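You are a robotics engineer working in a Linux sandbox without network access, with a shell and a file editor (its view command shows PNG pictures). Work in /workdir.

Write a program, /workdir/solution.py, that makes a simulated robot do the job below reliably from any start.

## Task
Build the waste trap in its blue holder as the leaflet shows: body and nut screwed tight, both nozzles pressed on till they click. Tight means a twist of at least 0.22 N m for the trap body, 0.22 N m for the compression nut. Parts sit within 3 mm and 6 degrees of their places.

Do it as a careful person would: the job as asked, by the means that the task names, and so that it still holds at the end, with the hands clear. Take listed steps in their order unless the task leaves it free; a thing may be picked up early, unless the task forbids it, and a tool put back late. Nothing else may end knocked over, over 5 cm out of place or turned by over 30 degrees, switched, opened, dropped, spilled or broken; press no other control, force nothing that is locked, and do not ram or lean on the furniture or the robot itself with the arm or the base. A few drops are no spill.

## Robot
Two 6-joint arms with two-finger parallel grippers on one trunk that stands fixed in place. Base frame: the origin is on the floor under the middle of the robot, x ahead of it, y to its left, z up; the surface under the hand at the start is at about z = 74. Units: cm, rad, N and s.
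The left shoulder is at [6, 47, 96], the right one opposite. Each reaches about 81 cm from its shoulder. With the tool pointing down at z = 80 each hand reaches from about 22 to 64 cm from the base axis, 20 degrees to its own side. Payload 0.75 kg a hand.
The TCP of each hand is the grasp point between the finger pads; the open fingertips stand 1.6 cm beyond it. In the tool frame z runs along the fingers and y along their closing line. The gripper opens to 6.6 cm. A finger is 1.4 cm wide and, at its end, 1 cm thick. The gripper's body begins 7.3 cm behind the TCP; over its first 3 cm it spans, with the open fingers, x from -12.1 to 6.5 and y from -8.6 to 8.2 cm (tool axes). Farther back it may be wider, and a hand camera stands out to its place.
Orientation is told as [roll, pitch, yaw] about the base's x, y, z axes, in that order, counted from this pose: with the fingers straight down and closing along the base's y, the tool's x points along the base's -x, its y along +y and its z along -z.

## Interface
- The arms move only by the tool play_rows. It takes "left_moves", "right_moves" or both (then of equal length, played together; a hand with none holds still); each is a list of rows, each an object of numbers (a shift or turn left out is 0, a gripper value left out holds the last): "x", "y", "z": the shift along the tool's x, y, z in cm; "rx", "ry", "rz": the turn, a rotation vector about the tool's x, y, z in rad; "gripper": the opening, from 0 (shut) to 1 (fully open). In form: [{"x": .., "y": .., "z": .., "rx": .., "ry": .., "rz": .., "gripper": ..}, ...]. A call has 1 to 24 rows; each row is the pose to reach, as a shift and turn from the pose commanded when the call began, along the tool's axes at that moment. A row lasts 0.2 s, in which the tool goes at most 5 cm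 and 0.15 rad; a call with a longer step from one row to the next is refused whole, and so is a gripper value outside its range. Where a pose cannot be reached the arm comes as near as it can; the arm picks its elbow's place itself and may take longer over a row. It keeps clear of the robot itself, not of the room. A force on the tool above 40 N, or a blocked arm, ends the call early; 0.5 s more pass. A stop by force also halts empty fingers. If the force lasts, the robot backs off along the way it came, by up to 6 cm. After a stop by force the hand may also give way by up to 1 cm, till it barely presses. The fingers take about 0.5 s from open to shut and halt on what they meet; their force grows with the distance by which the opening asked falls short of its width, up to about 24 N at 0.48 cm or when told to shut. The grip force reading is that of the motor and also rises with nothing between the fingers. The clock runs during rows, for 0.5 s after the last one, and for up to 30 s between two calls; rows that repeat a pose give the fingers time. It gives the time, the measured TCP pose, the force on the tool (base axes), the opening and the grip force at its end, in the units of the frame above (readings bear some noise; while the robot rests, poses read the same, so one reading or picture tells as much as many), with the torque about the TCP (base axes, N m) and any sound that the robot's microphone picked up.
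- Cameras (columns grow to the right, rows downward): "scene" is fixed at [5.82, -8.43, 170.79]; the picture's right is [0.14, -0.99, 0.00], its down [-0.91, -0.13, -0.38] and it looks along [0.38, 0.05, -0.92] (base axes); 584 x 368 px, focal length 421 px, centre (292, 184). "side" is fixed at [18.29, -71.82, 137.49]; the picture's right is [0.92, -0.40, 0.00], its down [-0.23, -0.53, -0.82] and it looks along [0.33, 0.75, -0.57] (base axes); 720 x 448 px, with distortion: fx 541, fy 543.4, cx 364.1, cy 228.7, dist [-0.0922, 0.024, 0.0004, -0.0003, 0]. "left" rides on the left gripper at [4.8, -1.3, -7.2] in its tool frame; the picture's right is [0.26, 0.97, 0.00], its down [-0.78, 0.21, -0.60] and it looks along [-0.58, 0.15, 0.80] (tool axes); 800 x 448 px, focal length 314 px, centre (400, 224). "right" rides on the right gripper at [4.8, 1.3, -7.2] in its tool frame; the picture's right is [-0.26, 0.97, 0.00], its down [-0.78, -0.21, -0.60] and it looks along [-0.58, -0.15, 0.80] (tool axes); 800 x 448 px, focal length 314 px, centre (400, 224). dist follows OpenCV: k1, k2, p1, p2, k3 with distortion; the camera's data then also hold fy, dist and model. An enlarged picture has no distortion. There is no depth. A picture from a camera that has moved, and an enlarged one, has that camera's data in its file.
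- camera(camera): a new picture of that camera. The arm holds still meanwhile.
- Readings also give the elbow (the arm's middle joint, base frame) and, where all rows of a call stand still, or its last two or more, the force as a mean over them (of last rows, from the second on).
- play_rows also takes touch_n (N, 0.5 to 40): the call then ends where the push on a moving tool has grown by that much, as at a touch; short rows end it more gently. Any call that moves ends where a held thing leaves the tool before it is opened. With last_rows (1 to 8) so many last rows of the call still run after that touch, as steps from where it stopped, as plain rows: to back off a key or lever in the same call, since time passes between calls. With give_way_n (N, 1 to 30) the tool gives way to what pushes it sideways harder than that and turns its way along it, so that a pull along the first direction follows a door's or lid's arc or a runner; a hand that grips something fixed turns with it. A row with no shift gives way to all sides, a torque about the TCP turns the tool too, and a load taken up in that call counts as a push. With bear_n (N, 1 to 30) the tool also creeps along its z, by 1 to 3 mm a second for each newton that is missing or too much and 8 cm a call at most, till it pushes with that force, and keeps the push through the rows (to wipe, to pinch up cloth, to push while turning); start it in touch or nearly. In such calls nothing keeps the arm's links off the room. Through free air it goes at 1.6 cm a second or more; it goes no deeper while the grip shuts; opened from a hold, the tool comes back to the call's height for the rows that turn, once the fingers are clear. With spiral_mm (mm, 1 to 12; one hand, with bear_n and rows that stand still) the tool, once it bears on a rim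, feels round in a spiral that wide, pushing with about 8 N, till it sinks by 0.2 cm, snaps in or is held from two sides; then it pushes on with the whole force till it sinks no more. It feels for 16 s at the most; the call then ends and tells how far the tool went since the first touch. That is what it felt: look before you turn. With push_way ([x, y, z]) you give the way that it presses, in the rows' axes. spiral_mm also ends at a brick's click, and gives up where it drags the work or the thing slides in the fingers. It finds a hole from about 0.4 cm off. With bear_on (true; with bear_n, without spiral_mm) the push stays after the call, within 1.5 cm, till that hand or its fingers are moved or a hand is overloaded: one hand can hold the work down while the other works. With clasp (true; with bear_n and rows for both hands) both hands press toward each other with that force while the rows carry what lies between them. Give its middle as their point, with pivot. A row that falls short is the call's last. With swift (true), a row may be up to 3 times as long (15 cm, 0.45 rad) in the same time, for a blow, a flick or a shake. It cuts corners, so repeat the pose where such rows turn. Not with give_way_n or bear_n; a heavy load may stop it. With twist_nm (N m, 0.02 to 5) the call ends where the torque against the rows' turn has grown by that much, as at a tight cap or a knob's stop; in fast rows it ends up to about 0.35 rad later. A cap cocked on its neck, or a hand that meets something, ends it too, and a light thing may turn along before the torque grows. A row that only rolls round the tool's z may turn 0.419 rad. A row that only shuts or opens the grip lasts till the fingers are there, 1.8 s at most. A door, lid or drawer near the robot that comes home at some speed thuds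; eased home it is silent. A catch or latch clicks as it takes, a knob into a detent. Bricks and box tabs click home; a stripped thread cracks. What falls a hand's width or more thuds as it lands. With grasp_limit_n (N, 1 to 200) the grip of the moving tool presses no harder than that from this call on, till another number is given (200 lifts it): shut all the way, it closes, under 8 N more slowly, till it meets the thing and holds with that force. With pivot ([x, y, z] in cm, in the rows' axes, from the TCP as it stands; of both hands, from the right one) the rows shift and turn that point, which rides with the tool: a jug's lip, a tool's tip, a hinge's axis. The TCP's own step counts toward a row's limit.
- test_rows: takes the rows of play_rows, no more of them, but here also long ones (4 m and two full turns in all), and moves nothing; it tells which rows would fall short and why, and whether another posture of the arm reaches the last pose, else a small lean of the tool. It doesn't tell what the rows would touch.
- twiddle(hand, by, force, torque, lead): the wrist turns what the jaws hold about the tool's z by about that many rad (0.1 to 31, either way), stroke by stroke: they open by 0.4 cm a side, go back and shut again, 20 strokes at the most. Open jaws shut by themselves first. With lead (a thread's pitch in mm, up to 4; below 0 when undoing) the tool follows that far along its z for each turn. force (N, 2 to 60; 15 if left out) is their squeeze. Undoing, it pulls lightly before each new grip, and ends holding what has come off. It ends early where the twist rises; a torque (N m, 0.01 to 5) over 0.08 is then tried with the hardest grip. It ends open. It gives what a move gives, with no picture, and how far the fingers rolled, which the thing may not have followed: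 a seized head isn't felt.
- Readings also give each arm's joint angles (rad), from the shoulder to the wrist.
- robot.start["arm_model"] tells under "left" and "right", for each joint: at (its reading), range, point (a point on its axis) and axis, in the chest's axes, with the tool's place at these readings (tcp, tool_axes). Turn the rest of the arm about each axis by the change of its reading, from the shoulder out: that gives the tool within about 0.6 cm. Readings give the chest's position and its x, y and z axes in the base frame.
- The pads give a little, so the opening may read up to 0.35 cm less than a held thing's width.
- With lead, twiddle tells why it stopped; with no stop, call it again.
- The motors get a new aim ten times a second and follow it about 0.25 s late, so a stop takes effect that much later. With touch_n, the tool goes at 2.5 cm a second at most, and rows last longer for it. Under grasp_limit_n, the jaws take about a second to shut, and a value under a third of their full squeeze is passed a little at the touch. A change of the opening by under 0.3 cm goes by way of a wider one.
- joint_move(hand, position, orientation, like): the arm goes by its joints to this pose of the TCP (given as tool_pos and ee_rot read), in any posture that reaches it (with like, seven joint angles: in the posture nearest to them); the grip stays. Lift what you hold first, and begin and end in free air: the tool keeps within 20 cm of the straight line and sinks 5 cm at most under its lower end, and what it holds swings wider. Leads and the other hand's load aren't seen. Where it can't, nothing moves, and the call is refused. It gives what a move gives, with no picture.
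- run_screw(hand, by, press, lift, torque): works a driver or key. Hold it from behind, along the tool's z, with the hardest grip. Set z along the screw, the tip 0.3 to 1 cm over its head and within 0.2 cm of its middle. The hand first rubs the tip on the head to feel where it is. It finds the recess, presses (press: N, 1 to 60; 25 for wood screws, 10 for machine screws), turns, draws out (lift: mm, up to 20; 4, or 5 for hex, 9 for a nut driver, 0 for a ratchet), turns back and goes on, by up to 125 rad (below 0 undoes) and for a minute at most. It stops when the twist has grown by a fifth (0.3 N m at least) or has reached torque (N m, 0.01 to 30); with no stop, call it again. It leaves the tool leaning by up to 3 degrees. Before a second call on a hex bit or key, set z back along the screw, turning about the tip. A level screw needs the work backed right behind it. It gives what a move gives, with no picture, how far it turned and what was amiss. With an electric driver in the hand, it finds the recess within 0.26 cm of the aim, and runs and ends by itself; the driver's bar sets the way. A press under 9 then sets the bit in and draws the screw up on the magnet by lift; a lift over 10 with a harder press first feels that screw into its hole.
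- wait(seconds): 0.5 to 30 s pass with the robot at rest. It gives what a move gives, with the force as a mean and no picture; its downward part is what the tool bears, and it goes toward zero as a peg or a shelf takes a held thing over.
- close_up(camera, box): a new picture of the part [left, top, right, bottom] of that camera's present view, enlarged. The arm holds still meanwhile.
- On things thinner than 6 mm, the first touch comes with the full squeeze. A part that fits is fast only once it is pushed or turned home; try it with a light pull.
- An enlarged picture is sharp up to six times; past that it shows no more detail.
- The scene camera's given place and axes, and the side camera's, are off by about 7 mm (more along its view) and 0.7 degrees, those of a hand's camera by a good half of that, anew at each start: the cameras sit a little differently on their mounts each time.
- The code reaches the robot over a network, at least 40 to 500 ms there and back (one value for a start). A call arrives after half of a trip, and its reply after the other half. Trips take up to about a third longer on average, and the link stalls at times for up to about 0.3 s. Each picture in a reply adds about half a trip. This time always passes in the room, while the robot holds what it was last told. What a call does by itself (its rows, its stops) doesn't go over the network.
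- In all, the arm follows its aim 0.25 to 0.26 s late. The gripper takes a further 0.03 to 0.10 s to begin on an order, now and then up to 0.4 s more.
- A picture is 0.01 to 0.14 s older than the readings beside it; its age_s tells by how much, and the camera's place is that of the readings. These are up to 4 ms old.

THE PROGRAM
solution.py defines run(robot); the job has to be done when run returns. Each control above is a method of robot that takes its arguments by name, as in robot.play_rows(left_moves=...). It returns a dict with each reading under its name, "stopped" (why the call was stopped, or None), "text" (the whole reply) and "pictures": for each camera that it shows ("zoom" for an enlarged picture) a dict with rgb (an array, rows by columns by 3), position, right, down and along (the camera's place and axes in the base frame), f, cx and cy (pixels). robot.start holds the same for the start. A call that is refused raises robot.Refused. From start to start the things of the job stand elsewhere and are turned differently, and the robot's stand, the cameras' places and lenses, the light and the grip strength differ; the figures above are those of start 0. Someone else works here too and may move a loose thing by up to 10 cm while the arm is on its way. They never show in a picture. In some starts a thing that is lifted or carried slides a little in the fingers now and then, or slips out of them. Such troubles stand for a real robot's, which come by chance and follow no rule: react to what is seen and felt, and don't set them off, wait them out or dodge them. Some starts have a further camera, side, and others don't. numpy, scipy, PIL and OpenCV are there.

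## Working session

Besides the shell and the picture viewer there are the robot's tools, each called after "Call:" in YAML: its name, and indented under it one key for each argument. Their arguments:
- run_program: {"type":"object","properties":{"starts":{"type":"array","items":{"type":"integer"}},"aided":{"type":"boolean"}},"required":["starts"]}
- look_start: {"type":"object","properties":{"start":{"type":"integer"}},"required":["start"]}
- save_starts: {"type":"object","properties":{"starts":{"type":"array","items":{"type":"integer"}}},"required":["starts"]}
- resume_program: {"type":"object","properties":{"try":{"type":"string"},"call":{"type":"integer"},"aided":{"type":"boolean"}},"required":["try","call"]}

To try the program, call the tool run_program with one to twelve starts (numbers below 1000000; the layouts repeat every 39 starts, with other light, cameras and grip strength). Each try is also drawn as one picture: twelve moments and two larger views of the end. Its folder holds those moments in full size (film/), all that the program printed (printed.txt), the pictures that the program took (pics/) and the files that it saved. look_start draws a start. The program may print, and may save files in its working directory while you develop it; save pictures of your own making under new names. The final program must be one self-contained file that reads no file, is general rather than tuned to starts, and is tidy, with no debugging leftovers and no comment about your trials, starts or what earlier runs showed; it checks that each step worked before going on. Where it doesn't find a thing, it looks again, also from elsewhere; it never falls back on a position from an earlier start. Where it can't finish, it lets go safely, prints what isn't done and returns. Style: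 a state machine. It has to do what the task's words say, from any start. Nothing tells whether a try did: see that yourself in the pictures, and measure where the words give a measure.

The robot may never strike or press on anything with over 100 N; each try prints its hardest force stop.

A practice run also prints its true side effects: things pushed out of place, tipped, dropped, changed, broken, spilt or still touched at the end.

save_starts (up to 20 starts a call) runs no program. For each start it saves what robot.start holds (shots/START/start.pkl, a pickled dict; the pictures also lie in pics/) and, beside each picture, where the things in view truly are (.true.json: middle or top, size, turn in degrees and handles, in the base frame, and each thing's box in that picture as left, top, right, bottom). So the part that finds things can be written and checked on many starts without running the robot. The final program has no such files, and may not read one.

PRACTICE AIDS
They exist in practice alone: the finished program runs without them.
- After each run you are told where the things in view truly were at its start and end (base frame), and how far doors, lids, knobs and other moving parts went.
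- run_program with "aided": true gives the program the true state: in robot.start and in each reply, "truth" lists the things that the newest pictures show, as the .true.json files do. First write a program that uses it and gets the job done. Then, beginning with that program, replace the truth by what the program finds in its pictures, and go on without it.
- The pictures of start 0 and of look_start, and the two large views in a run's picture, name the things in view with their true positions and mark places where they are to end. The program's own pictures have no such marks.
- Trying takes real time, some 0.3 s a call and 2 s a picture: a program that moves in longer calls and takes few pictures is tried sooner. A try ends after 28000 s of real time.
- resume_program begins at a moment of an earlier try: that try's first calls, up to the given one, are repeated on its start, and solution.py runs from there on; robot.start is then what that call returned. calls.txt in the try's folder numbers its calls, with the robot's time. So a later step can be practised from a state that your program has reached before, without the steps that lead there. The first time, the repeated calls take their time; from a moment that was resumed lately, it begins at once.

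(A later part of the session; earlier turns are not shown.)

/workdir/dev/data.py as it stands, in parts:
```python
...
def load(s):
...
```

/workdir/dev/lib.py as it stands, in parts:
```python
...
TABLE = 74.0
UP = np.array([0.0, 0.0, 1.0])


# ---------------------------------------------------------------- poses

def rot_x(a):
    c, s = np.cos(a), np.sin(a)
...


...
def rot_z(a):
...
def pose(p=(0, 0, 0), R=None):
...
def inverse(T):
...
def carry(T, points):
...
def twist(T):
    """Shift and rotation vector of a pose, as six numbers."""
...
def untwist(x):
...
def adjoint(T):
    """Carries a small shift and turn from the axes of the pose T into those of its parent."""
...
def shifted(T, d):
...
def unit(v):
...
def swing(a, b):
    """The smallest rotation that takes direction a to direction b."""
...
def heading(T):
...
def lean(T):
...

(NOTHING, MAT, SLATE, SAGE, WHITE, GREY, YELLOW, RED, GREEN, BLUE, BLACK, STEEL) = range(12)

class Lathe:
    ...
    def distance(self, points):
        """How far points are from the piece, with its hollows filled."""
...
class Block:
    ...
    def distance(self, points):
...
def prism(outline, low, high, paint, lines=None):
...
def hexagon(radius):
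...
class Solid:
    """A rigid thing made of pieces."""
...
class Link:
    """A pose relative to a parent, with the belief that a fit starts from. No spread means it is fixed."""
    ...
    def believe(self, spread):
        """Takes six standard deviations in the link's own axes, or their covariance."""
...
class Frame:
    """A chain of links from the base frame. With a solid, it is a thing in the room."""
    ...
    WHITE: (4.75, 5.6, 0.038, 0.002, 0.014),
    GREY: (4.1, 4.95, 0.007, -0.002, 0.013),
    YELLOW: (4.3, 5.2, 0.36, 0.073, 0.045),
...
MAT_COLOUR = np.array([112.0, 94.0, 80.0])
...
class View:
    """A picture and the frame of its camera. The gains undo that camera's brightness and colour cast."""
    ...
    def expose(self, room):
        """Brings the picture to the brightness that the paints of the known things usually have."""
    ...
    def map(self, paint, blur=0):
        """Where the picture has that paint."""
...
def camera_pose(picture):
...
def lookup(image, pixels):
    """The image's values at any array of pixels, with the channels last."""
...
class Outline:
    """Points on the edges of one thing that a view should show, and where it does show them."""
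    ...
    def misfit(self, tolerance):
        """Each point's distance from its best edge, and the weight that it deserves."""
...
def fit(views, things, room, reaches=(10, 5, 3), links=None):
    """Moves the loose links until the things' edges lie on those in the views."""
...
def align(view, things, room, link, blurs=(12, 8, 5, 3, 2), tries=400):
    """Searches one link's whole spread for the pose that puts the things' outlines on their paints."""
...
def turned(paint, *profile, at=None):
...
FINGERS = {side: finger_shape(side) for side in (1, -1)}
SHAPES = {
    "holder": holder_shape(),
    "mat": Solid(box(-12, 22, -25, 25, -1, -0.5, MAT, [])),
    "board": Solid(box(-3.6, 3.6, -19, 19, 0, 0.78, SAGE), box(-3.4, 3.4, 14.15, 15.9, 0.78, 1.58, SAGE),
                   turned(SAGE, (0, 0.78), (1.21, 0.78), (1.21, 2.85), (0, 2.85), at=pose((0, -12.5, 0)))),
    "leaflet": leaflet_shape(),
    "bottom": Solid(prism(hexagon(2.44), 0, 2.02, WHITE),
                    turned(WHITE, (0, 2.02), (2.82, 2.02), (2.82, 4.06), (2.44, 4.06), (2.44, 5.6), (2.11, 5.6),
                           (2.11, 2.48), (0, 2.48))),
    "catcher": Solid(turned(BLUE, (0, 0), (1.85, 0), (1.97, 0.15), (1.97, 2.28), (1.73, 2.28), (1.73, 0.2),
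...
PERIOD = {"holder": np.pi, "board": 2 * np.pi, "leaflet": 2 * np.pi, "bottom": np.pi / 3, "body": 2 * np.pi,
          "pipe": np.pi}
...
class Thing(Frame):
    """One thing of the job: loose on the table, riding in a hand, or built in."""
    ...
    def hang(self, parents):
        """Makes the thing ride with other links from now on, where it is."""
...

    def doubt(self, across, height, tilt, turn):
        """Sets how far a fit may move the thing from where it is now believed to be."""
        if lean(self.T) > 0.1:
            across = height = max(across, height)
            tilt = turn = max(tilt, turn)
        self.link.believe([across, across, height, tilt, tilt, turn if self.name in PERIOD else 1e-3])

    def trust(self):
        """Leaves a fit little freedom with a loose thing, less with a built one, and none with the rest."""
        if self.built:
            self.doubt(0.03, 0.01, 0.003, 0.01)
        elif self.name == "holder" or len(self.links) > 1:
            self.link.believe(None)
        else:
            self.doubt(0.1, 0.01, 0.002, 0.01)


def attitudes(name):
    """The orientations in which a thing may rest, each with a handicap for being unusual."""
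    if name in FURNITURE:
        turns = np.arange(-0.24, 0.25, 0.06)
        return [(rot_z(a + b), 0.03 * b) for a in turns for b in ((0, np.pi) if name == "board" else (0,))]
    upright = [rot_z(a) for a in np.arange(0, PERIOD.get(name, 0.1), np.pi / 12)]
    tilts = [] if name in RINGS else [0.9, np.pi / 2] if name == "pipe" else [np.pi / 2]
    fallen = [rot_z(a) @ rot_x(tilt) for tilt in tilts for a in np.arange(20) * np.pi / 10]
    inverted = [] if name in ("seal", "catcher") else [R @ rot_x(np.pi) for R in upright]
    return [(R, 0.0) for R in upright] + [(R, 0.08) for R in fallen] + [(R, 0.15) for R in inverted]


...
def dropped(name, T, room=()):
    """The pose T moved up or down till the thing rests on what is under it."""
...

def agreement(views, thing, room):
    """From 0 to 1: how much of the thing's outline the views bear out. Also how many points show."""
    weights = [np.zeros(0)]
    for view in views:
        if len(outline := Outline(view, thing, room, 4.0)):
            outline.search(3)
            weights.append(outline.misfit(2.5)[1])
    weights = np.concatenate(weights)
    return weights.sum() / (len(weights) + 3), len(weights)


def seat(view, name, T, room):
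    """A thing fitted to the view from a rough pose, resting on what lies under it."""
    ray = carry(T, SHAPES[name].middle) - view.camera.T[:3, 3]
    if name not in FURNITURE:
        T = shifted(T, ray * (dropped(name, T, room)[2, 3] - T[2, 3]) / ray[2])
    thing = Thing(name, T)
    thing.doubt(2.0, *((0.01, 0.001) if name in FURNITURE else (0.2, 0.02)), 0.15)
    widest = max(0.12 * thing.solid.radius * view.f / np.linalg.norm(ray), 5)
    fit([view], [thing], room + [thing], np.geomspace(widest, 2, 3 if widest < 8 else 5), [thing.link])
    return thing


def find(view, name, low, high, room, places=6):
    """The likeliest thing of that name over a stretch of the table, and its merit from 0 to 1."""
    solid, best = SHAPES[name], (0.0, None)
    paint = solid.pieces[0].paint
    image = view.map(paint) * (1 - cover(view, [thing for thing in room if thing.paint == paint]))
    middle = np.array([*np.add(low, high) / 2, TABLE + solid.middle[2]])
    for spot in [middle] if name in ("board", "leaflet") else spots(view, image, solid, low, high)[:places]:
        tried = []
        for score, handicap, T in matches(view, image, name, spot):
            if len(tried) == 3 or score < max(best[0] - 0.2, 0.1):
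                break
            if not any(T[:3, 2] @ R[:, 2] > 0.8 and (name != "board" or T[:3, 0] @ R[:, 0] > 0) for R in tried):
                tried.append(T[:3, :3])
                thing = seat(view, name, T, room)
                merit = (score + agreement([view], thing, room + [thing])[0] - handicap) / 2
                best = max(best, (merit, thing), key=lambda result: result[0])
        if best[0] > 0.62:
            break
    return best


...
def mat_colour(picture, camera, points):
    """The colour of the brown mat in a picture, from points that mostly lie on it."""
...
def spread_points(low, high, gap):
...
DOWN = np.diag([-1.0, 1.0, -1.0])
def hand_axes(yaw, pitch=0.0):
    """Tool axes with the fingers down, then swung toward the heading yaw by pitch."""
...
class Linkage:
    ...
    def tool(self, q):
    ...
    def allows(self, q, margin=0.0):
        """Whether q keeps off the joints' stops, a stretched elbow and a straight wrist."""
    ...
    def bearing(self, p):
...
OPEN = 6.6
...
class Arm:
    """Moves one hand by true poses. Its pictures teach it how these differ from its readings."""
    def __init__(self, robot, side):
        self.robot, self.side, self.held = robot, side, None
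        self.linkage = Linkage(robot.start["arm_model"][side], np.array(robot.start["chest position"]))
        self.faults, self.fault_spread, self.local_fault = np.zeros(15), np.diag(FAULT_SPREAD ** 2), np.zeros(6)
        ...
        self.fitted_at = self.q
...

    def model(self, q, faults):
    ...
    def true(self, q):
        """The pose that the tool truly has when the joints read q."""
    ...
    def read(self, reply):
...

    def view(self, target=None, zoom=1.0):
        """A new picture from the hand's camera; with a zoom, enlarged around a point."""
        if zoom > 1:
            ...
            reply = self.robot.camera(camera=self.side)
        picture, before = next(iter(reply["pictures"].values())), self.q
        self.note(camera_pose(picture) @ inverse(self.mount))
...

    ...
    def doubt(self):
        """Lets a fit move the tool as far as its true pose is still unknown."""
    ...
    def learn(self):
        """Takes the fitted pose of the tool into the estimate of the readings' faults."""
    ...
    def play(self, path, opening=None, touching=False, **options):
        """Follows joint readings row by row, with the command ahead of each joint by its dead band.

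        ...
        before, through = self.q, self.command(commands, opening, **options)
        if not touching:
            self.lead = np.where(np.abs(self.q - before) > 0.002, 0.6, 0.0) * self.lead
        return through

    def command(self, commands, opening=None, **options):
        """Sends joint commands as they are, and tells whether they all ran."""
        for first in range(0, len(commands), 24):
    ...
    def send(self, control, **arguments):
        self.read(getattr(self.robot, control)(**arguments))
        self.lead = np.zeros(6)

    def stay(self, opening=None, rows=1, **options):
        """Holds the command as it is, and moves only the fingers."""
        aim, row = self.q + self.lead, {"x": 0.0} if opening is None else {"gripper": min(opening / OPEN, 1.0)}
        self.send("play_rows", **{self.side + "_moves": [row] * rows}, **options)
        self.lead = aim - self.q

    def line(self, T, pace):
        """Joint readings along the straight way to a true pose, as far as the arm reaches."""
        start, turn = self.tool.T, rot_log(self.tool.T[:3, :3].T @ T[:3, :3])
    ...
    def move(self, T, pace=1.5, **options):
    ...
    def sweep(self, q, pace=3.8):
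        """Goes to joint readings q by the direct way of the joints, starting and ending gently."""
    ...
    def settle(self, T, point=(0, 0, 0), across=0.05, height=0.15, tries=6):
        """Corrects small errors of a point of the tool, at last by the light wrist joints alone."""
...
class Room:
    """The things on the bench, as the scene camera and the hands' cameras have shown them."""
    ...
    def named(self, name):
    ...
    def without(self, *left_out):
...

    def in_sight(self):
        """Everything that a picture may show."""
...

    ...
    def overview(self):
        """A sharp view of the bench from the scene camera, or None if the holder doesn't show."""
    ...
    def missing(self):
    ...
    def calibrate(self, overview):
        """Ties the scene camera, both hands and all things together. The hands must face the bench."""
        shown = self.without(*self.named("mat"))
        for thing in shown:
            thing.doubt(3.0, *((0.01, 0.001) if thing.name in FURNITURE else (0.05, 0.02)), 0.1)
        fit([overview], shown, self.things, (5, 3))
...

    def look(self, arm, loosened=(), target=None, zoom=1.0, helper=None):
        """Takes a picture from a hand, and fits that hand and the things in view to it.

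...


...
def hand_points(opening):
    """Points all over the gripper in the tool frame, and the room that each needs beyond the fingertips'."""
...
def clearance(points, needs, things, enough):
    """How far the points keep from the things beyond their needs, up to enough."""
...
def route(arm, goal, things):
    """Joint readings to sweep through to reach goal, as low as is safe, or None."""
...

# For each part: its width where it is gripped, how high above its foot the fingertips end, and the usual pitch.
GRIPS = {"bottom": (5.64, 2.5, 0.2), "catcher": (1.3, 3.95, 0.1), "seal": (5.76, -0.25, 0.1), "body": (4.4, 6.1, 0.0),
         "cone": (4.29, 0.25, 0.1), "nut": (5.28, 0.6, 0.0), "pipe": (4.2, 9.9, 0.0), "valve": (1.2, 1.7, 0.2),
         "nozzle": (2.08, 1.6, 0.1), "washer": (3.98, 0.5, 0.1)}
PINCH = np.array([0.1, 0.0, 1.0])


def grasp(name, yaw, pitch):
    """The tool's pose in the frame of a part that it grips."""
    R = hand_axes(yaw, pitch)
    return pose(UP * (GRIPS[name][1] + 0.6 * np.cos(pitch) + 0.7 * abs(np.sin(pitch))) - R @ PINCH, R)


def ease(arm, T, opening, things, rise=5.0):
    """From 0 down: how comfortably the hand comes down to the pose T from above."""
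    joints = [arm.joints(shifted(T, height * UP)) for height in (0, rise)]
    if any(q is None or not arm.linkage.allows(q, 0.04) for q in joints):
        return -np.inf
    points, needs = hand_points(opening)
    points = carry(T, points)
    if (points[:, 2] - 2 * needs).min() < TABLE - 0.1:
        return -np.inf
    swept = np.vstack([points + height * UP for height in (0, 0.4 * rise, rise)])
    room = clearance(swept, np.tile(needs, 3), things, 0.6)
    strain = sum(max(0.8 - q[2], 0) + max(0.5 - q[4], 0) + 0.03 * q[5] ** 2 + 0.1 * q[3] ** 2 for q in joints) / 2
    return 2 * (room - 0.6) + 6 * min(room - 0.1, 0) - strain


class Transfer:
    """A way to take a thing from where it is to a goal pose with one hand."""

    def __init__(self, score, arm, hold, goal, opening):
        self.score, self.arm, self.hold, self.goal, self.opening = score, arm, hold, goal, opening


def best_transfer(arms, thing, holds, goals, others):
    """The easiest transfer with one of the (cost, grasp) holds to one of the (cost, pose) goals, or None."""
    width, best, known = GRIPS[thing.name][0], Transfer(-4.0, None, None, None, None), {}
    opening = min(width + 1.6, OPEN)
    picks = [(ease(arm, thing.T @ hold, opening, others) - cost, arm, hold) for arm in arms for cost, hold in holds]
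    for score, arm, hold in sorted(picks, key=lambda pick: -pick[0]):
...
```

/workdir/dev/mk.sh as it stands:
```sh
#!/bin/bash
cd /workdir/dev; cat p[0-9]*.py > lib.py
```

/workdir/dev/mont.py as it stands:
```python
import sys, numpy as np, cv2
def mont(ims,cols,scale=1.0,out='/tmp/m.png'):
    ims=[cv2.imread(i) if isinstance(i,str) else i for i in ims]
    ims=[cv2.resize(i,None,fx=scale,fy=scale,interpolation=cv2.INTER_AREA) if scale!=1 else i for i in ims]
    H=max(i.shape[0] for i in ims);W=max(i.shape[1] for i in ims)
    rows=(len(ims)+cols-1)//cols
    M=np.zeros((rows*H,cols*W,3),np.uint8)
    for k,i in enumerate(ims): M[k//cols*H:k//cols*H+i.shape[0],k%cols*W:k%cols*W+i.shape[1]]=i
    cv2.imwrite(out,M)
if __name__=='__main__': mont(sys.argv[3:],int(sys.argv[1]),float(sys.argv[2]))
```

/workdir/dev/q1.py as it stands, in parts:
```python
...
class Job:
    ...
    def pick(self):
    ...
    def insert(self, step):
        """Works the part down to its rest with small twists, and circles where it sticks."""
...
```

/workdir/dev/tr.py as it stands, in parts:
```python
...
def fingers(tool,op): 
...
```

```bash
cd /workdir; cat runs/021_start3/log.txt | cut -c1-300
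```

```text
body right score -0.51 pitch 29.0
  look 95 right tool moved [-0.1  -0.07 -0.08] [0.  0.  0.1]  0.9s
  above [  0.51 272.  ]
  look 97 right tool moved [-0.01  0.04  0.01] [-0.1 -0.  -0. ]  0.4s
  down [ 0.03 -0.08 -0.19] settled [0.02 0.12 0.24]
  gripped 4.34 of 4.4 33.2 [0.06 0.17 0.25]
  look 105 right tool moved [ 0.01 -0.03  0.01] [-0.  0.  0.] body[0.12 0.   0.  ] 0.4s
  in hand moved [-0.02 -0.01 -0.02] [ 0.1  0.1 -0.1] opening 4.34 agreement [  0.51 316.  ]
  look 108 right tool moved [ 0.04 -0.    0.01] [-0.   0.1 -0. ]  1.5s
  in hand moved [ 0.    0.   -0.02] [ 0.1 -0.3 -0.1] opening 4.34 agreement [  0.5 317. ]
  look 110 right tool moved [0.02 0.02 0.  ] [-0.  0. -0.]  0.7s
  in hand moved [ 0. -0.  0.] [-0.  0.  0.] opening 4.34 agreement [  0.49 317.  ]
  insert 0 [-0.06  0.16  5.59] lean 0.3 F [-8. -7. -1.] op 4.34
  insert 0 [0.07 0.35 5.42] lean 0.8 F [ 1.  2. -4.] op 4.34
  insert 0 [0.09 0.36 5.4 ] lean 0.8 F [-3. -1. -5.] op 4.34
  look 118 right tool moved [-0.   -0.04  0.  ] [ 0.  -0.1  0.1]  0.7s
  released [-0.04  0.03  5.33] lean 0.2 F [ 1.  1. -2.] op 6.54 agreement [  0.48 242.  ]
  truth bottom [ 0.4 -0.3] 75.2 t0 y-149; catcher [ 0.4 -0.4] 77.3 t0 y51; seal [ 0.4 -0.3] 79.2 t0 y-107; body [-1.1 -0.7] 80.5 t0 y-166;
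== checkpoint 118 body_on t=260.8
  look 123 right tool moved [0.06 0.15 0.01] [-0.2 -0.1  0. ]  1.9s
  seen [-0.02  0.03  5.29] lean 0.3 F [-7. -7. -3.] op 6.54 yaw -166.0 [  0.46 425.  ]
  truth bottom [ 0.4 -0.3] 75.2 t0 y-149; catcher [ 0.4 -0.4] 77.3 t0 y51; seal [ 0.4 -0.3] 79.2 t0 y-107; body [-1.1 -0.7] 80.5 t0 y-166;
  gripped 4.32 of 4.4 33.0 [ 0.16 -0.11  0.25]
  turned 1.59 [-0.08  0.18  5.21] lean 0.1 F [ 0. -1.  9.] op 4.32 M [-0.23  0.2   0.04] lead [ 2. 19.  6.  0. -6.  4.]
  turned 3.19 [0.24 0.15 5.12] lean 0.1 F [-6. -7.  8.] op 4.32 M [-0.08 -0.08  0.  ] lead [ 2. 19.  5.  3. -6. 11.]
  turned 4.79 [ 0.14 -0.05  4.99] lean 0.3 F [-5. -7.  7.] op 4.31 M [-0.11 -0.09  0.05] lead [-1. 20.  2.  3. -3.  7.]
  turned 5.40 [ 0.06 -0.14  4.96] lean 0.4 F [-7. -8.  7.] op 4.31 M [-0.23 -0.11  0.06] lead [-0. 19.  4.  3. -4. 11.]
  look 138 right tool moved [0.03 0.04 0.01] [ 0.1 -0.1  0. ]  0.7s
  seen [0.   0.04 5.01] lean 0.1 F [-0.  1. -2.] op 6.6 yaw -118.0 [  0.39 434.  ]
  truth bottom [ 0.4 -0.3] 75.2 t0 y-150; catcher [ 0.4 -0.3] 77.3 t0 y51; seal [ 0.4 -0.2] 79.2 t0 y-108; body [-0.3 -1.6] 80.2 t0 y-117;
  gripped 4.33 of 4.4 33.3 [ 0.15 -0.03  0.3 ]
  turned 6.99 [-0.04  0.06  4.86] lean 0.3 F [2. 0. 9.] op 4.37 M [-0.37  0.19  0.09] lead [ 1. 17.  8.  5. -9.  9.]
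  turned 8.59 [0.22 0.1  4.81] lean 0.6 F [-2. -4.  7.] op 4.37 M [-0.41  0.07  0.03] lead [ 2. 18.  7.  6. -9.  6.]
  turned 10.19 [ 0.19 -0.02  4.7 ] lean 0.5 F [-2. -3.  6.] op 4.33 M [-0.43  0.13  0.09] lead [ 1. 18.  5.  2. -5. 12.]
  turned 10.80 [ 0.16 -0.11  4.67] lean 0.4 F [-4. -5.  7.] op 4.33 M [-0.24  0.24  0.05] lead [ 1. 17.  6.  2. -6.  8.]
  look 151 right tool moved [-0.01  0.01  0.03] [ 0.  -0.2  0. ]  1.0s
  seen [-0.    0.02  4.73] lean 0.2 F [-2. -1. -4.] op 6.59 yaw -68.0 [  0.4 465. ]
  truth bottom [ 0.4 -0.3] 75.2 t0 y-150; catcher [ 0.4 -0.3] 77.3 t0 y52; seal [ 0.4 -0.3] 79.2 t0 y-107; body [ 1.  -1.8] 79.9 t0 y-68;
  gripped 4.38 of 4.4 32.1 [ 0.15 -0.03  0.29]
  turned 12.40 [-0.13  0.23  4.61] lean 1.0 F [ 4.  4. 10.] op 4.38 M [-0.59  0.41  0.05] lead [-2. 16. 10.  2. -4.  8.]
  turned 13.99 [0.32 0.1  4.56] lean 1.2 F [-3. -4.  7.] op 4.38 M [-0.12 -0.1  -0.03] lead [ 5. 17.  8.  4. -2. 12.]
  turned 15.60 [ 0.19 -0.04  4.44] lean 0.6 F [ 3.  2. 10.] op 4.38 M [-0.63  0.55  0.09] lead [ 4. 17.  8.  0. -7.  8.]
   [159] play_rows: stopped in row 5 (right hand): the torque grew by the amount asked | 
  turned 15.82 [ 0.18 -0.06  4.45] lean 0.5 F [-2. -2.  0.] op 4.31 M [0.06 0.03 0.01] lead [0. 0. 0. 0. 0. 0.]
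    more q6 2.435 M [-0.14  0.36  0.05] lead [-1.  0. -0.  1.  0. 14.]
    more q6 2.447 M [0.09 0.14 0.25] lead [-1.  1. -1.  1.  1. 33.]
    more q6 2.458 M [0.2  0.07 0.46] lead [-3.  1. -1.  5.  1. 52.]
  look 167 right tool moved [-0.02  0.   -0.01] [-0.  -0.   0.1]  2.5s
  released [-0.05  0.01  4.52] lean 0.5 F [ 3.  2. -1.] op 6.6 agreement [  0.52 455.  ]
  truth bottom [ 0.4 -0.3] 75.2 t0 y-152; catcher [ 0.4 -0.2] 77.3 t0 y50; seal [ 0.4 -0.3] 79.2 t0 y-109; body [ 1.9 -0.2] 79.7 t0 y4;
== checkpoint 167 body t=361.0
cone right score -1.28 pitch 40.0
  look 171 right tool moved [0.19 0.17 0.02] [-0.6  0.4  0.1] cone[ 0.02  0.27 -0.04] 0.6s
  above [  0.54 195.  ]
  look 173 right tool moved [ 0.1   0.07 -0.01] [-0.2  0.4 -0.1] leaflet[ 0.16 -0.04  0.01] 0.4s
  down [0.04 0.11 0.08] settled [0.04 0.11 0.08]
  gripped 4.12 of 4.29 32.8 [0.07 0.07 0.1 ]
  look 177 right tool moved [-0.01  0.03 -0.01] [-0.1 -0.3  0.1] cone[ 0.14 -0.    0.15] 0.3s
  in hand moved [-0.16 -0.   -0.05] [ 0.8 -0.3 -0.8] opening 4.12 agreement [  0.5 204. ]
  look 181 right tool moved [-0.03  0.09  0.05] [-0.1 -0.3 -0.2] cone[ 0.04  0.14 -0.02] 1.2s
  in hand moved [ 0.01 -0.01  0.02] [-0.1 -0.4  0.1] opening 4.06 agreement [  0.07 205.  ]
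  look 183 right tool moved [-0.05  0.    0.03] [-0.1 -0.   0. ] cone[ 0.11  0.09 -0.02] 0.7s
  in hand moved [0.01 0.   0.01] [ 0. -0. -0.] opening 4.06 agreement [  0.07 205.  ]
  insert 0 [0.17 0.14 8.18] lean 1.1 F [-9. -6.  1.] op 4.06
  insert 0 [0.11 0.06 8.08] lean 1.0 F [-8. -5.  2.] op 4.06
  insert 1 [0.26 0.11 7.95] lean 1.0 F [-8. -5.  5.] op 4.06
  insert 2 [0.36 0.2  7.98] lean 1.1 F [-8. -5.  5.] op 4.06
  insert 3 [0.38 0.21 7.97] lean 1.2 F [-8. -6.  5.] op 4.06
  insert 4 [0.51 0.28 7.99] lean 1.2 F [-8. -6.  7.] op 4.06
  STUCK
  look 190 right tool moved [-0.01  0.07  0.02] [0.1 0.1 0.1] cone[ 0.02  0.09 -0.11] 0.4s
  in hand moved [0.12 0.02 0.09] [-0.  -0.3  0. ] opening 4.06 agreement [  0.1 202. ]
[0.5  0.41 7.88] lean 1.5 F [-8. -6.  7.] op 4.06
  truth bottom [ 0.5 -0.2] 75.2 t3 y-149; catcher [ 0.6 -0.1] 77.3 t3 y53; seal [ 0.6 -0.2] 79.1 t3 y-106; cone [1.  0.1] 87.0 t3 y-27; body [2.3 0.1] 79.4 t3 y7;
```

```bash
cd /workdir; python3 dev/mont.py 2 0.9 runs/021_start3/v_173.jpg runs/021_start3/v_177.jpg runs/021_start3/v_181.jpg runs/021_start3/v_190.jpg
```

```text
(no output)
```

View /tmp/m.png

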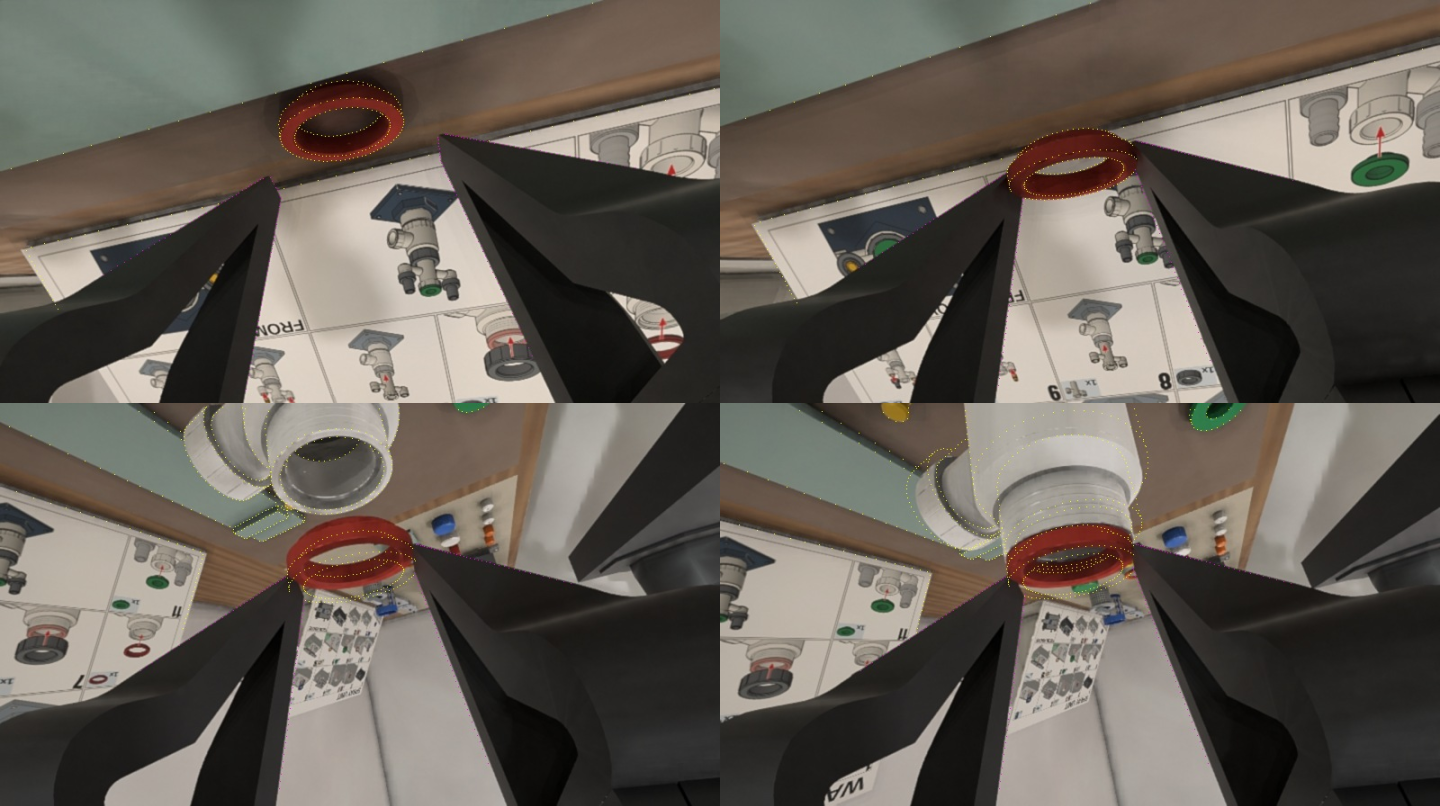

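```bash
cd /workdir; ls runs/020_start18/pics | head -30 | tr '\n' ' '; python3 - <<'E'
import cv2,numpy as np,glob
ims=[]
for f in ['runs/020_start18/v_014.jpg','runs/019_start4/v_016.jpg','runs/019_start19/v_016.jpg']:
    im=cv2.imread(f); ims.append(cv2.resize(im[60:300,280:520],None,fx=2,fy=2,interpolation=cv2.INTER_CUBIC))
cv2.imwrite('/tmp/m.png',np.hstack(ims))
E
```

```text
000_left.json 000_left.png 000_right.json 000_right.png 000_scene.json 000_scene.png 000_side.json 000_side.png 004_scene.json 004_scene.png 005_zoom.json 005_zoom.png 006_zoom.json 006_zoom.png 007_zoom.json 007_zoom.png 008_zoom.json 008_zoom.png 012_left.json 012_left.png 013_right.json 013_right.png 018_left.json 018_left.png 022_left.json 022_left.png 025_left.json 025_left.png 031_left.json 031_left.png 
```

View /tmp/m.png

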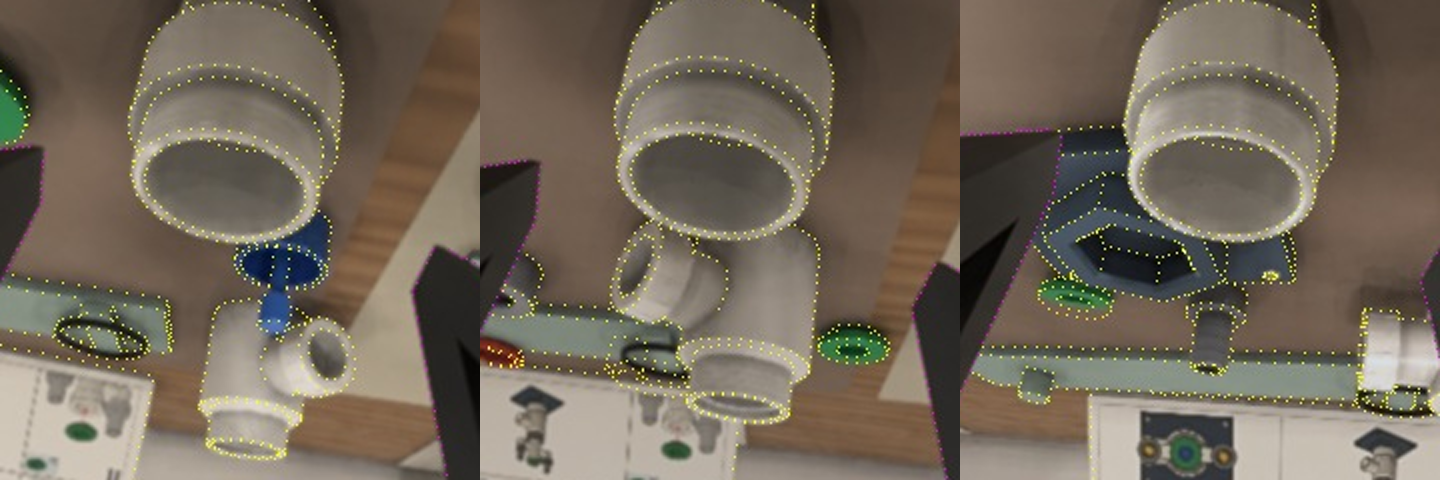

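```bash
cd /workdir; python3 - <<'E'
import cv2,numpy as np,glob
ims=[];ims2=[]
for f in ['runs/020_start18/v_014.jpg','runs/019_start4/v_016.jpg','runs/019_start19/v_016.jpg']:
    im=cv2.imread(f); ims.append(cv2.resize(im[0:130,310:470],None,fx=3,fy=3,interpolation=cv2.INTER_CUBIC))
    d=f.rsplit('/',1)[0]; g=[p for p in sorted(glob.glob(d+'/pics/*_left.png'))][2]
    im=cv2.imread(g); ims2.append(cv2.convertScaleAbs(cv2.resize(im[0:130,310:470],None,fx=3,fy=3,interpolation=cv2.INTER_CUBIC),alpha=1.8))
cv2.imwrite('/tmp/m.png',np.vstack([np.hstack(ims),np.hstack(ims2)]))
E
```

```text
(no output)
```

View /tmp/m.png

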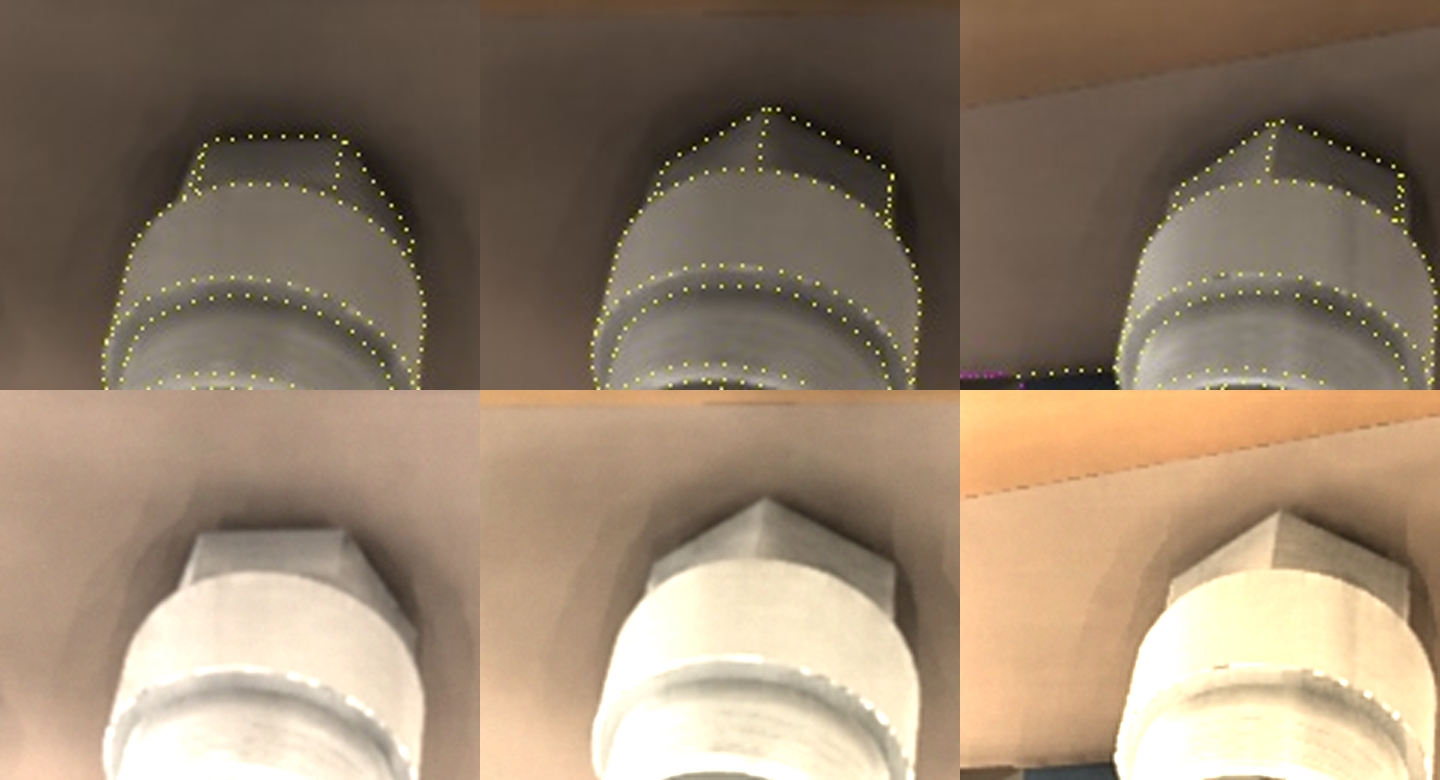

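```bash
cd /workdir/dev; python3 - <<'E'
s=open('p1_solid.py').read()
s=s.replace("(NOTHING, MAT, SLATE, SAGE, WHITE, GREY, YELLOW, RED, GREEN, BLUE, BLACK, STEEL) = range(12)","(NOTHING, MAT, SLATE, SAGE, WHITE, SHADED, GREY, YELLOW, RED, GREEN, BLUE, BLACK, STEEL) = range(13)")
open('p1_solid.py','w').write(s)
s=open('p2_fit.py').read()
s=s.replace("    GREY: (4.1,","    SHADED: (4.0, 5.3, 0.045, 0.002, 0.018),\n    GREY: (4.1,")
open('p2_fit.py','w').write(s)
s=open('p4_shapes.py').read()
s=s.replace('''Solid(prism(hexagon(2.44), 0, 2.02, WHITE),
                    turned(WHITE, (0, 2.02), (2.82, 2.02), (2.82, 4.06), (2.44, 4.06), (2.44, 5.6), (2.11, 5.6),
                           (2.11, 2.48), (0, 2.48))),''','''Solid(turned(WHITE, (0, 2.02), (2.82, 2.02), (2.82, 4.06), (2.44, 4.06), (2.44, 5.6), (2.11, 5.6),
                           (2.11, 2.48), (0, 2.48)), prism(hexagon(2.44), 0, 2.02, SHADED)),''')
open('p4_shapes.py','w').write(s)
E
sh mk.sh; cat > /tmp/h.py <<'E'
import sys,json,glob; sys.path.insert(0,'/workdir/dev')
from lib import *
np.set_printoptions(precision=2,suppress=True,linewidth=200)
for d,c,yaw in [('020_start18',(30.4,28.3),41),('019_start4',None,1),('019_start19',None,54),('020_start3',(33.7,-4.9),32)]:
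    gs=sorted(glob.glob(f'/workdir/runs/{d}/pics/*_left.png')+glob.glob(f'/workdir/runs/{d}/pics/*_right.png'),key=lambda p:p.rsplit('/',1)[1]); g=gs[4]
    pic=json.load(open(g[:-3]+'json')); pic['rgb']=cv2.imread(g)[:,:,::-1].copy()
    if 'f' not in pic: print(pic.keys())
    if c is None:
        s=d.split('start')[1]; c=[u for f in glob.glob(f'/workdir/shots/{s}/pics/*.true.json') for u in json.load(open(f))['things'] if u['name']=='trap bottom'][0]['centre'][:2]
    l=Link(camera_pose(pic),[1,1,1,.04,.04,.04]); cam=Frame(l)
    v=View(pic,cam,MAT_COLOUR/mat_colour(pic,cam,spread_points(np.array(c)-10,np.array(c)+10,.7)))
    t=Thing('bottom',pose((*c,74),rot_z(np.radians(yaw)))); align(v,[t],[t],l); fit([v],[t],[t],links=[l]); l.believe(None)
    start=t.link.T; res=[]
    for turn in np.arange(6)*np.pi/18+.1:
        t.link.T=start@pose(R=rot_z(turn)); t.doubt(.03,.01,.002,.1); fit([v],[t],[t],(8,5,3),[t.link])
        res.append((round(float(agreement([v],t,[t])[0]),3),round(np.degrees(heading(t.T))%60)))
    print(d,g[-12:],yaw,res)
E
python3 /tmp/h.py
```

```text
020_start18 018_left.png 41 [(0.484, 49), (0.476, 53), (0.455, 8), (0.453, 17), (0.461, 29), (0.477, 41)]
019_start4 020_left.png 1 [(0.495, 1), (0.463, 15), (0.454, 27), (0.455, 36), (0.486, 53), (0.498, 57)]
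019_start19 020_left.png 54 [(0.451, 55), (0.417, 9), (0.414, 20), (0.415, 30), (0.429, 44), (0.45, 54)]
020_start3 18_right.png 32 [(0.525, 33), (0.509, 45), (0.503, 59), (0.508, 8), (0.527, 22), (0.537, 27)]
```

```bash
cd /workdir/dev; python3 - <<'E'
s=open('/tmp/h.py').read()
a=s.index('    start=t.link.T')
s=s[:a]+'''    start=t.link.T; res=[]
    for turn in np.radians(np.arange(-30,30,2)):
        t.link.T=start@pose(R=rot_z(turn)); o=Outline(v,t,[t],2.0); low=o.points[:,2]<1.9
        light=lookup(v.shade,o.pixels[low,None]+np.arange(-2,2.1,.5)[:,None]*o.across[low,None])[...,0]
        res.append(np.sqrt(np.abs(light[:,4:]-light[:,:-4]).max(axis=1)).mean())
    print(d,np.argmax(res)*2-30,(np.array(res)*100).round().astype(int))
'''
open('/tmp/h.py','w').write(s)
E
python3 /tmp/h.py
```

```text
020_start18 8 [37 37 37 37 38 38 40 40 41 40 41 41 40 40 42 44 46 47 48 49 46 45 44 42 40 39 38 37 36 37]
019_start4 -2 [37 36 36 36 36 37 38 40 43 46 48 51 53 55 55 53 50 47 45 42 42 42 42 42 42 42 41 40 39 38]
019_start19 0 [39 38 37 37 37 38 40 41 43 45 47 49 51 52 54 54 52 49 46 45 43 42 42 41 41 42 41 41 40 39]
020_start3 -6 [39 39 39 39 40 41 43 46 50 56 60 63 67 67 65 62 58 54 51 47 45 44 44 44 43 42 40 39 39 39]
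```

```bash
cd /workdir/dev; python3 - <<'E'
s=open('p1_solid.py').read()
s=s.replace("WHITE, SHADED, GREY, YELLOW, RED, GREEN, BLUE, BLACK, STEEL) = range(13)","WHITE, GREY, YELLOW, RED, GREEN, BLUE, BLACK, STEEL) = range(12)")
open('p1_solid.py','w').write(s)
s=open('p2_fit.py').read()
s=s.replace("    SHADED: (4.0, 5.3, 0.045, 0.002, 0.018),\n","")
open('p2_fit.py','w').write(s)
s=open('p4_shapes.py').read()
s=s.replace("2.02, SHADED)","2.02, WHITE)")
open('p4_shapes.py','w').write(s)

s=open('p0_head.py').read()
s=s.replace('''UP = np.array([0.0, 0.0, 1.0])
''','''UP = np.array([0.0, 0.0, 1.0])


class Trouble(Exception):
    """Something has not gone as it should."""
''')
open('p0_head.py','w').write(s)

s=open('p5_find.py').read()
a=s.index('    def doubt(self, across'); b=s.index('    def trust(self):')
s=s[:a]+'''    def loosen(self, frame, deviations):
        """Sets how far a fit may shift and turn the thing, along and about the axes of that frame."""
        carried = adjoint(inverse(self.T) @ frame) * deviations
        carried[5] *= 1.0 if self.name in PERIOD else 0.02
        self.link.believe(carried @ carried.T)

    def doubt(self, across, height, tilt, turn):
        """Loosens the thing about the point on which it rests."""
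        T = self.T
        if lean(T) > 0.1:
            height, tilt = max(height, across / 3), max(tilt, turn)
        foot = np.r_[carry(T, self.solid.middle * UP)[:2], carry(T, self.solid.corners)[:, 2].min()]
        self.loosen(pose(foot), [across, across, height, tilt, tilt, turn])

'''+s[b:]
s=s.replace('''    fallen = [rot_z(a) @ rot_x(tilt) for tilt in tilts for a in np.arange(20) * np.pi / 10]
''','''    sides = (0, np.pi) if name == "body" else (0,)
    fallen = [rot_z(a) @ rot_x(tilt) @ rot_z(side) for tilt in tilts for side in sides
              for a in np.arange(20) * np.pi / 10]
''')
s=s.replace('''def seat(view, name, T, room):''','''def hexagon_turn(view, bottom, room):
    """By how much the trap bottom must be turned for the edges of its shaded hexagon to lie on those seen."""
    start, turns, scores = bottom.link.T, np.radians(np.arange(-30, 30, 2)), []
    for turn in turns:
        bottom.link.T = start @ pose(R=rot_z(turn))
        outline = Outline(view, bottom, room, 2.0)
        low = np.flatnonzero(outline.points[:, 2] < 1.9)
        if len(low) < 10:
            break
        line = outline.pixels[low, None] + np.arange(-2, 2.1, 0.5)[:, None] * outline.across[low, None]
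        light = lookup(view.shade, line)[..., 0]
        scores.append(np.sqrt(np.abs(light[:, 4:] - light[:, :-4]).max(axis=1)).mean())
    bottom.link.T = start
    return turns[np.argmax(scores)] if len(scores) == len(turns) else 0.0


def seat(view, name, T, room):''')
open('p5_find.py','w').write(s)

s=open('p7_arm.py').read()
s=s.replace('''        if not touching:
            self.lead = np.where(np.abs(self.q - before) > 0.002, 0.6, 0.0) * self.lead
        return through
''','''        if not touching:
            self.lead = np.where(np.abs(self.q - before) > 0.002, 0.6, 0.0) * self.lead
            if not through:
                raise Trouble(f"the {self.side} hand was stopped on its way")
        return through
''')
s=s.replace('''        self.read(getattr(self.robot, control)(**arguments))
        self.lead = np.zeros(6)
''','''        self.read(getattr(self.robot, control)(**arguments))
        self.lead = np.zeros(6)
        self.clicked = self.clicked or "click" in self.reply["text"]
        if self.held and self.opening < 0.5 * self.held_width:
            raise Trouble(f"the {self.held.name} has left the fingers")

    @property
    def torque(self):
        """The torque of the last joint."""
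        return abs(self.moment @ self.linkage.tool(self.q)[:3, 2])
''')
s=s.replace('''        self.robot, self.side, self.held = robot, side, None
''','''        self.robot, self.side = robot, side
        self.held, self.held_width, self.clicked = None, 0.0, False
''')
a=s.index('    def view(self, target'); b=s.index('        picture, before = next(')
s=s[:a]+'''    def view(self):
        """A new picture from the hand's camera."""
'''+s[b:].replace('next(iter(reply["pictures"].values())), self.q','self.robot.camera(camera=self.side)["pictures"][self.side], self.q')
open('p7_arm.py','w').write(s)

s=open('p8_room.py').read()
a=s.index('    def look(self, arm')
s=s[:a]+'''    def revise(self, view):
        """Looks in a view for the loose things that it doesn't bear out, and for those that are missing."""
        for thing in self.loose():
            if agreement(view, thing, self.in_sight()) < 0.15:
                self.things.remove(thing)
                if not self.search(view, thing.name):
                    self.things.append(thing)
        for name in self.missing():
            self.search(view, name)

    def look(self, arm, *loosened):
        """Takes a picture from a hand, and fits that hand and the things in view to it.

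        The loosened things keep the doubt that they were given; the others hardly move."""
        view = arm.view()
        view.expose(self.in_sight())
        eye = view.camera.T
        shown = [thing for thing in self.without(*self.named("mat"))
                 if 0 < (thing.middle - eye[:3, 3]) @ eye[:3, 2] < 45]
        for thing in self.without(*loosened):
            thing.trust()
        arm.doubt()
        if np.abs(arm.q - arm.fitted_at).max() > 0.25:
            align(view, [thing for thing in shown if thing is not arm.held], self.in_sight(), arm.tool)
        fit([view], shown, self.in_sight())
        arm.learn()
        return view

    def pin(self, view, thing):
        """Tries four times the doubt on a thing just fitted to a view, and gives the better agreement."""
        room, link = self.in_sight(), thing.link
        near, merit = link.T, agreement(view, thing, room)
        link.spread = 16 * link.spread
        align(view, [thing], room, link)
        fit([view], [thing], room, links=[link])
        if (far := agreement(view, thing, room)) > merit + 0.05:
            return far
        link.T = near
        return merit


'''
s=s.replace('''    def in_sight(self):''','''    def loose(self, name=None):
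        """The things, of that name or of any, that are neither fixed nor built in."""
        return [thing for thing in self.things
                if name in (None, thing.name) and not thing.built and thing.name not in ("holder", "mat")]

    def in_sight(self):''')
s=s.replace('''        for thing in shown:
            thing.doubt(3.0, *(''','''        for thing in shown:
            thing.doubt(3.0, *(''')
open('p8_room.py','w').write(s)

s=open('p5_find.py').read()
a=s.index('def agreement('); b=s.index('def hexagon_turn(')
s=s[:a]+'''def agreement(view, thing, room):
    """From 0 to 1: how much of the thing's outline the view bears out."""
    if not len(outline := Outline(view, thing, room, 4.0)):
        return 0.0
    outline.search(3)
    return outline.misfit(2.5)[1].sum() / (len(outline) + 3)


'''+s[b:]
s=s.replace("agreement([view], thing, room + [thing])[0]","agreement(view, thing, room + [thing])")
s=s.replace("            height, tilt = max(height, across / 3), max(tilt, turn)","            height, tilt = max(height, min(across / 3, 0.3)), max(tilt, turn)")
open('p5_find.py','w').write(s)

s=open('p9_plan.py').read()
a=s.index('# For each part: its width')
s=s[:a]+'''# For each part: its width where it is gripped, how high above its foot the fingertips end, and the usual pitch.
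GRIPS = {"bottom": (5.64, 2.5, 0.2), "catcher": (1.3, 3.95, 0.1), "seal": (5.76, -0.25, 0.1), "body": (4.4, 6.1, 0.0),
         "cone": (4.29, 0.2, 0.1), "nut": (5.28, 0.5, 0.0), "pipe": (4.2, 9.9, 0.0), "valve": (1.2, 1.7, 0.2),
         "nozzle": (2.08, 1.6, 0.1), "washer": (3.98, 0.4, 0.1)}
# The width and the height at which a part is gripped from the side of its foot.
FOOT_GRIPS = {"bottom": (5.64, 3.0), "catcher": (3.94, 1.0), "body": (5.8, 0.8), "cone": (4.29, 0.6),
              "nut": (5.28, 0.9), "pipe": (3.2, 2.0), "valve": (1.6, 0.7), "nozzle": (3.24, 0.6), "washer": (3.98, 0.9)}
PINCH = np.array([0.1, 0.0, 1.0])
TURNS = np.arange(24) * np.pi / 12


class Hold:
    """A grip on a part: the tool's pose in the part's frame, pitched away from the part's axis."""

    def __init__(self, name, yaw, pitch, back=0.0):
        self.width, tips, usual = GRIPS[name]
        height = tips + 0.6 * np.cos(pitch) + 0.7 * abs(np.sin(pitch))
        if abs(pitch) > 1.7:
            self.width, height = FOOT_GRIPS.get(name, (self.width, height))
        R = hand_axes(yaw, pitch)
        self.T = pose(height * UP - R @ (PINCH + back * UP), R)
        self.cost = min(abs(pitch - usual), 0.8) + back
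        self.wide, self.loose = min(self.width + 1.6, OPEN), min(self.width + 0.8, OPEN)


def sides(thing):
    """The yaws of the grips that close level on a thing as it rests."""
    up = thing.T[2, :3]
    return TURNS if up[2] > 0.8 else TURNS[::2] if up[2] < -0.8 else np.arctan2(up[1], up[0]) + np.array([0, np.pi])


def holds(thing):
    if lean(thing.T) < 0.64:
        return [Hold(thing.name, yaw, pitch) for yaw in sides(thing) for pitch in (-0.2, 0, 0.1, 0.2, 0.35, 0.5, 0.7)]
    return [Hold(thing.name, yaw, sign * pitch, back) for yaw in sides(thing) for sign in (1, -1)
            for pitch in np.arange(0.05, 2.7, 0.1) if abs(pitch - lean(thing.T)) < 1.1 for back in (0, 0.35)]


def away(T):
    """The direction in which a hand leaves the pose T: between upward and backward."""
    return unit(UP - T[:3, 2])


def ease(arm, T, opening, things, rise):
    """From 0 down: how comfortably the hand comes to the pose T from where the shift rise puts it."""
    if T[2, 2] > -0.3 or abs(T[2, 1]) > 0.5:
        return -np.inf
    joints = [arm.joints(T), arm.joints(shifted(T, rise))]
    if any(q is None or not arm.linkage.allows(q, 0.04) for q in joints):
        return -np.inf
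    points, needs = hand_points(opening)
    points = carry(T, points)
    if (over := (points[:, 2] - needs).min() - TABLE) < -0.05:
        return -np.inf
    swept = np.vstack([points + share * rise for share in (0, 0.4, 1)])
    room = min(clearance(swept, np.tile(needs, 3), things, 0.6), over + 0.45)
    strain = sum(max(0.8 - q[2], 0) + max(0.5 - q[4], 0) + 0.03 * q[5] ** 2 + 0.1 * q[3] ** 2 for q in joints) / 2
    return 2 * (room - 0.6) + 6 * min(room - 0.1, 0) - strain


class Transfer:
    """A way to take a thing to a goal pose with one hand."""

    def __init__(self, score, thing=None, arm=None, hold=None, goal=None):
        self.score, self.thing, self.arm, self.hold, self.goal = score, thing, arm, hold, goal


def pick_ease(arm, thing, hold, others):
    T = thing.T @ hold.T
    return ease(arm, T, hold.wide, others, 5 * away(T)) - hold.cost


def best_transfer(thing, picks, goals, others, floor=-4.0):
    """The easiest transfer with one of the (score, arm, hold) picks to one of the (cost, pose) goals."""
    best, known = Transfer(floor), {}
    for score, arm, hold in sorted(picks, key=lambda pick: -pick[0]):
        for cost, goal in goals:
            if score - cost > best.score:
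                key = arm, ((goal @ hold.T).round(2) + 0.0).tobytes()
                if key not in known:
                    known[key] = ease(arm, goal @ hold.T, hold.loose, others, 4 * UP)
                if score - cost + known[key] > best.score:
                    best = Transfer(score - cost + known[key], thing, arm, hold, goal)
    return best


def all_picks(arms, thing, others):
    return [(pick_ease(arm, thing, hold, others), arm, hold) for hold in holds(thing) for arm in arms]


def free_spots(holder, radius, others, shoulder):
    """A few (cost, point) places on the mat with room for a thing of that radius, handy for that shoulder."""
    points = carry(holder.T, spread_points((-9, -24), (12, 25), 1.5) - TABLE * UP)
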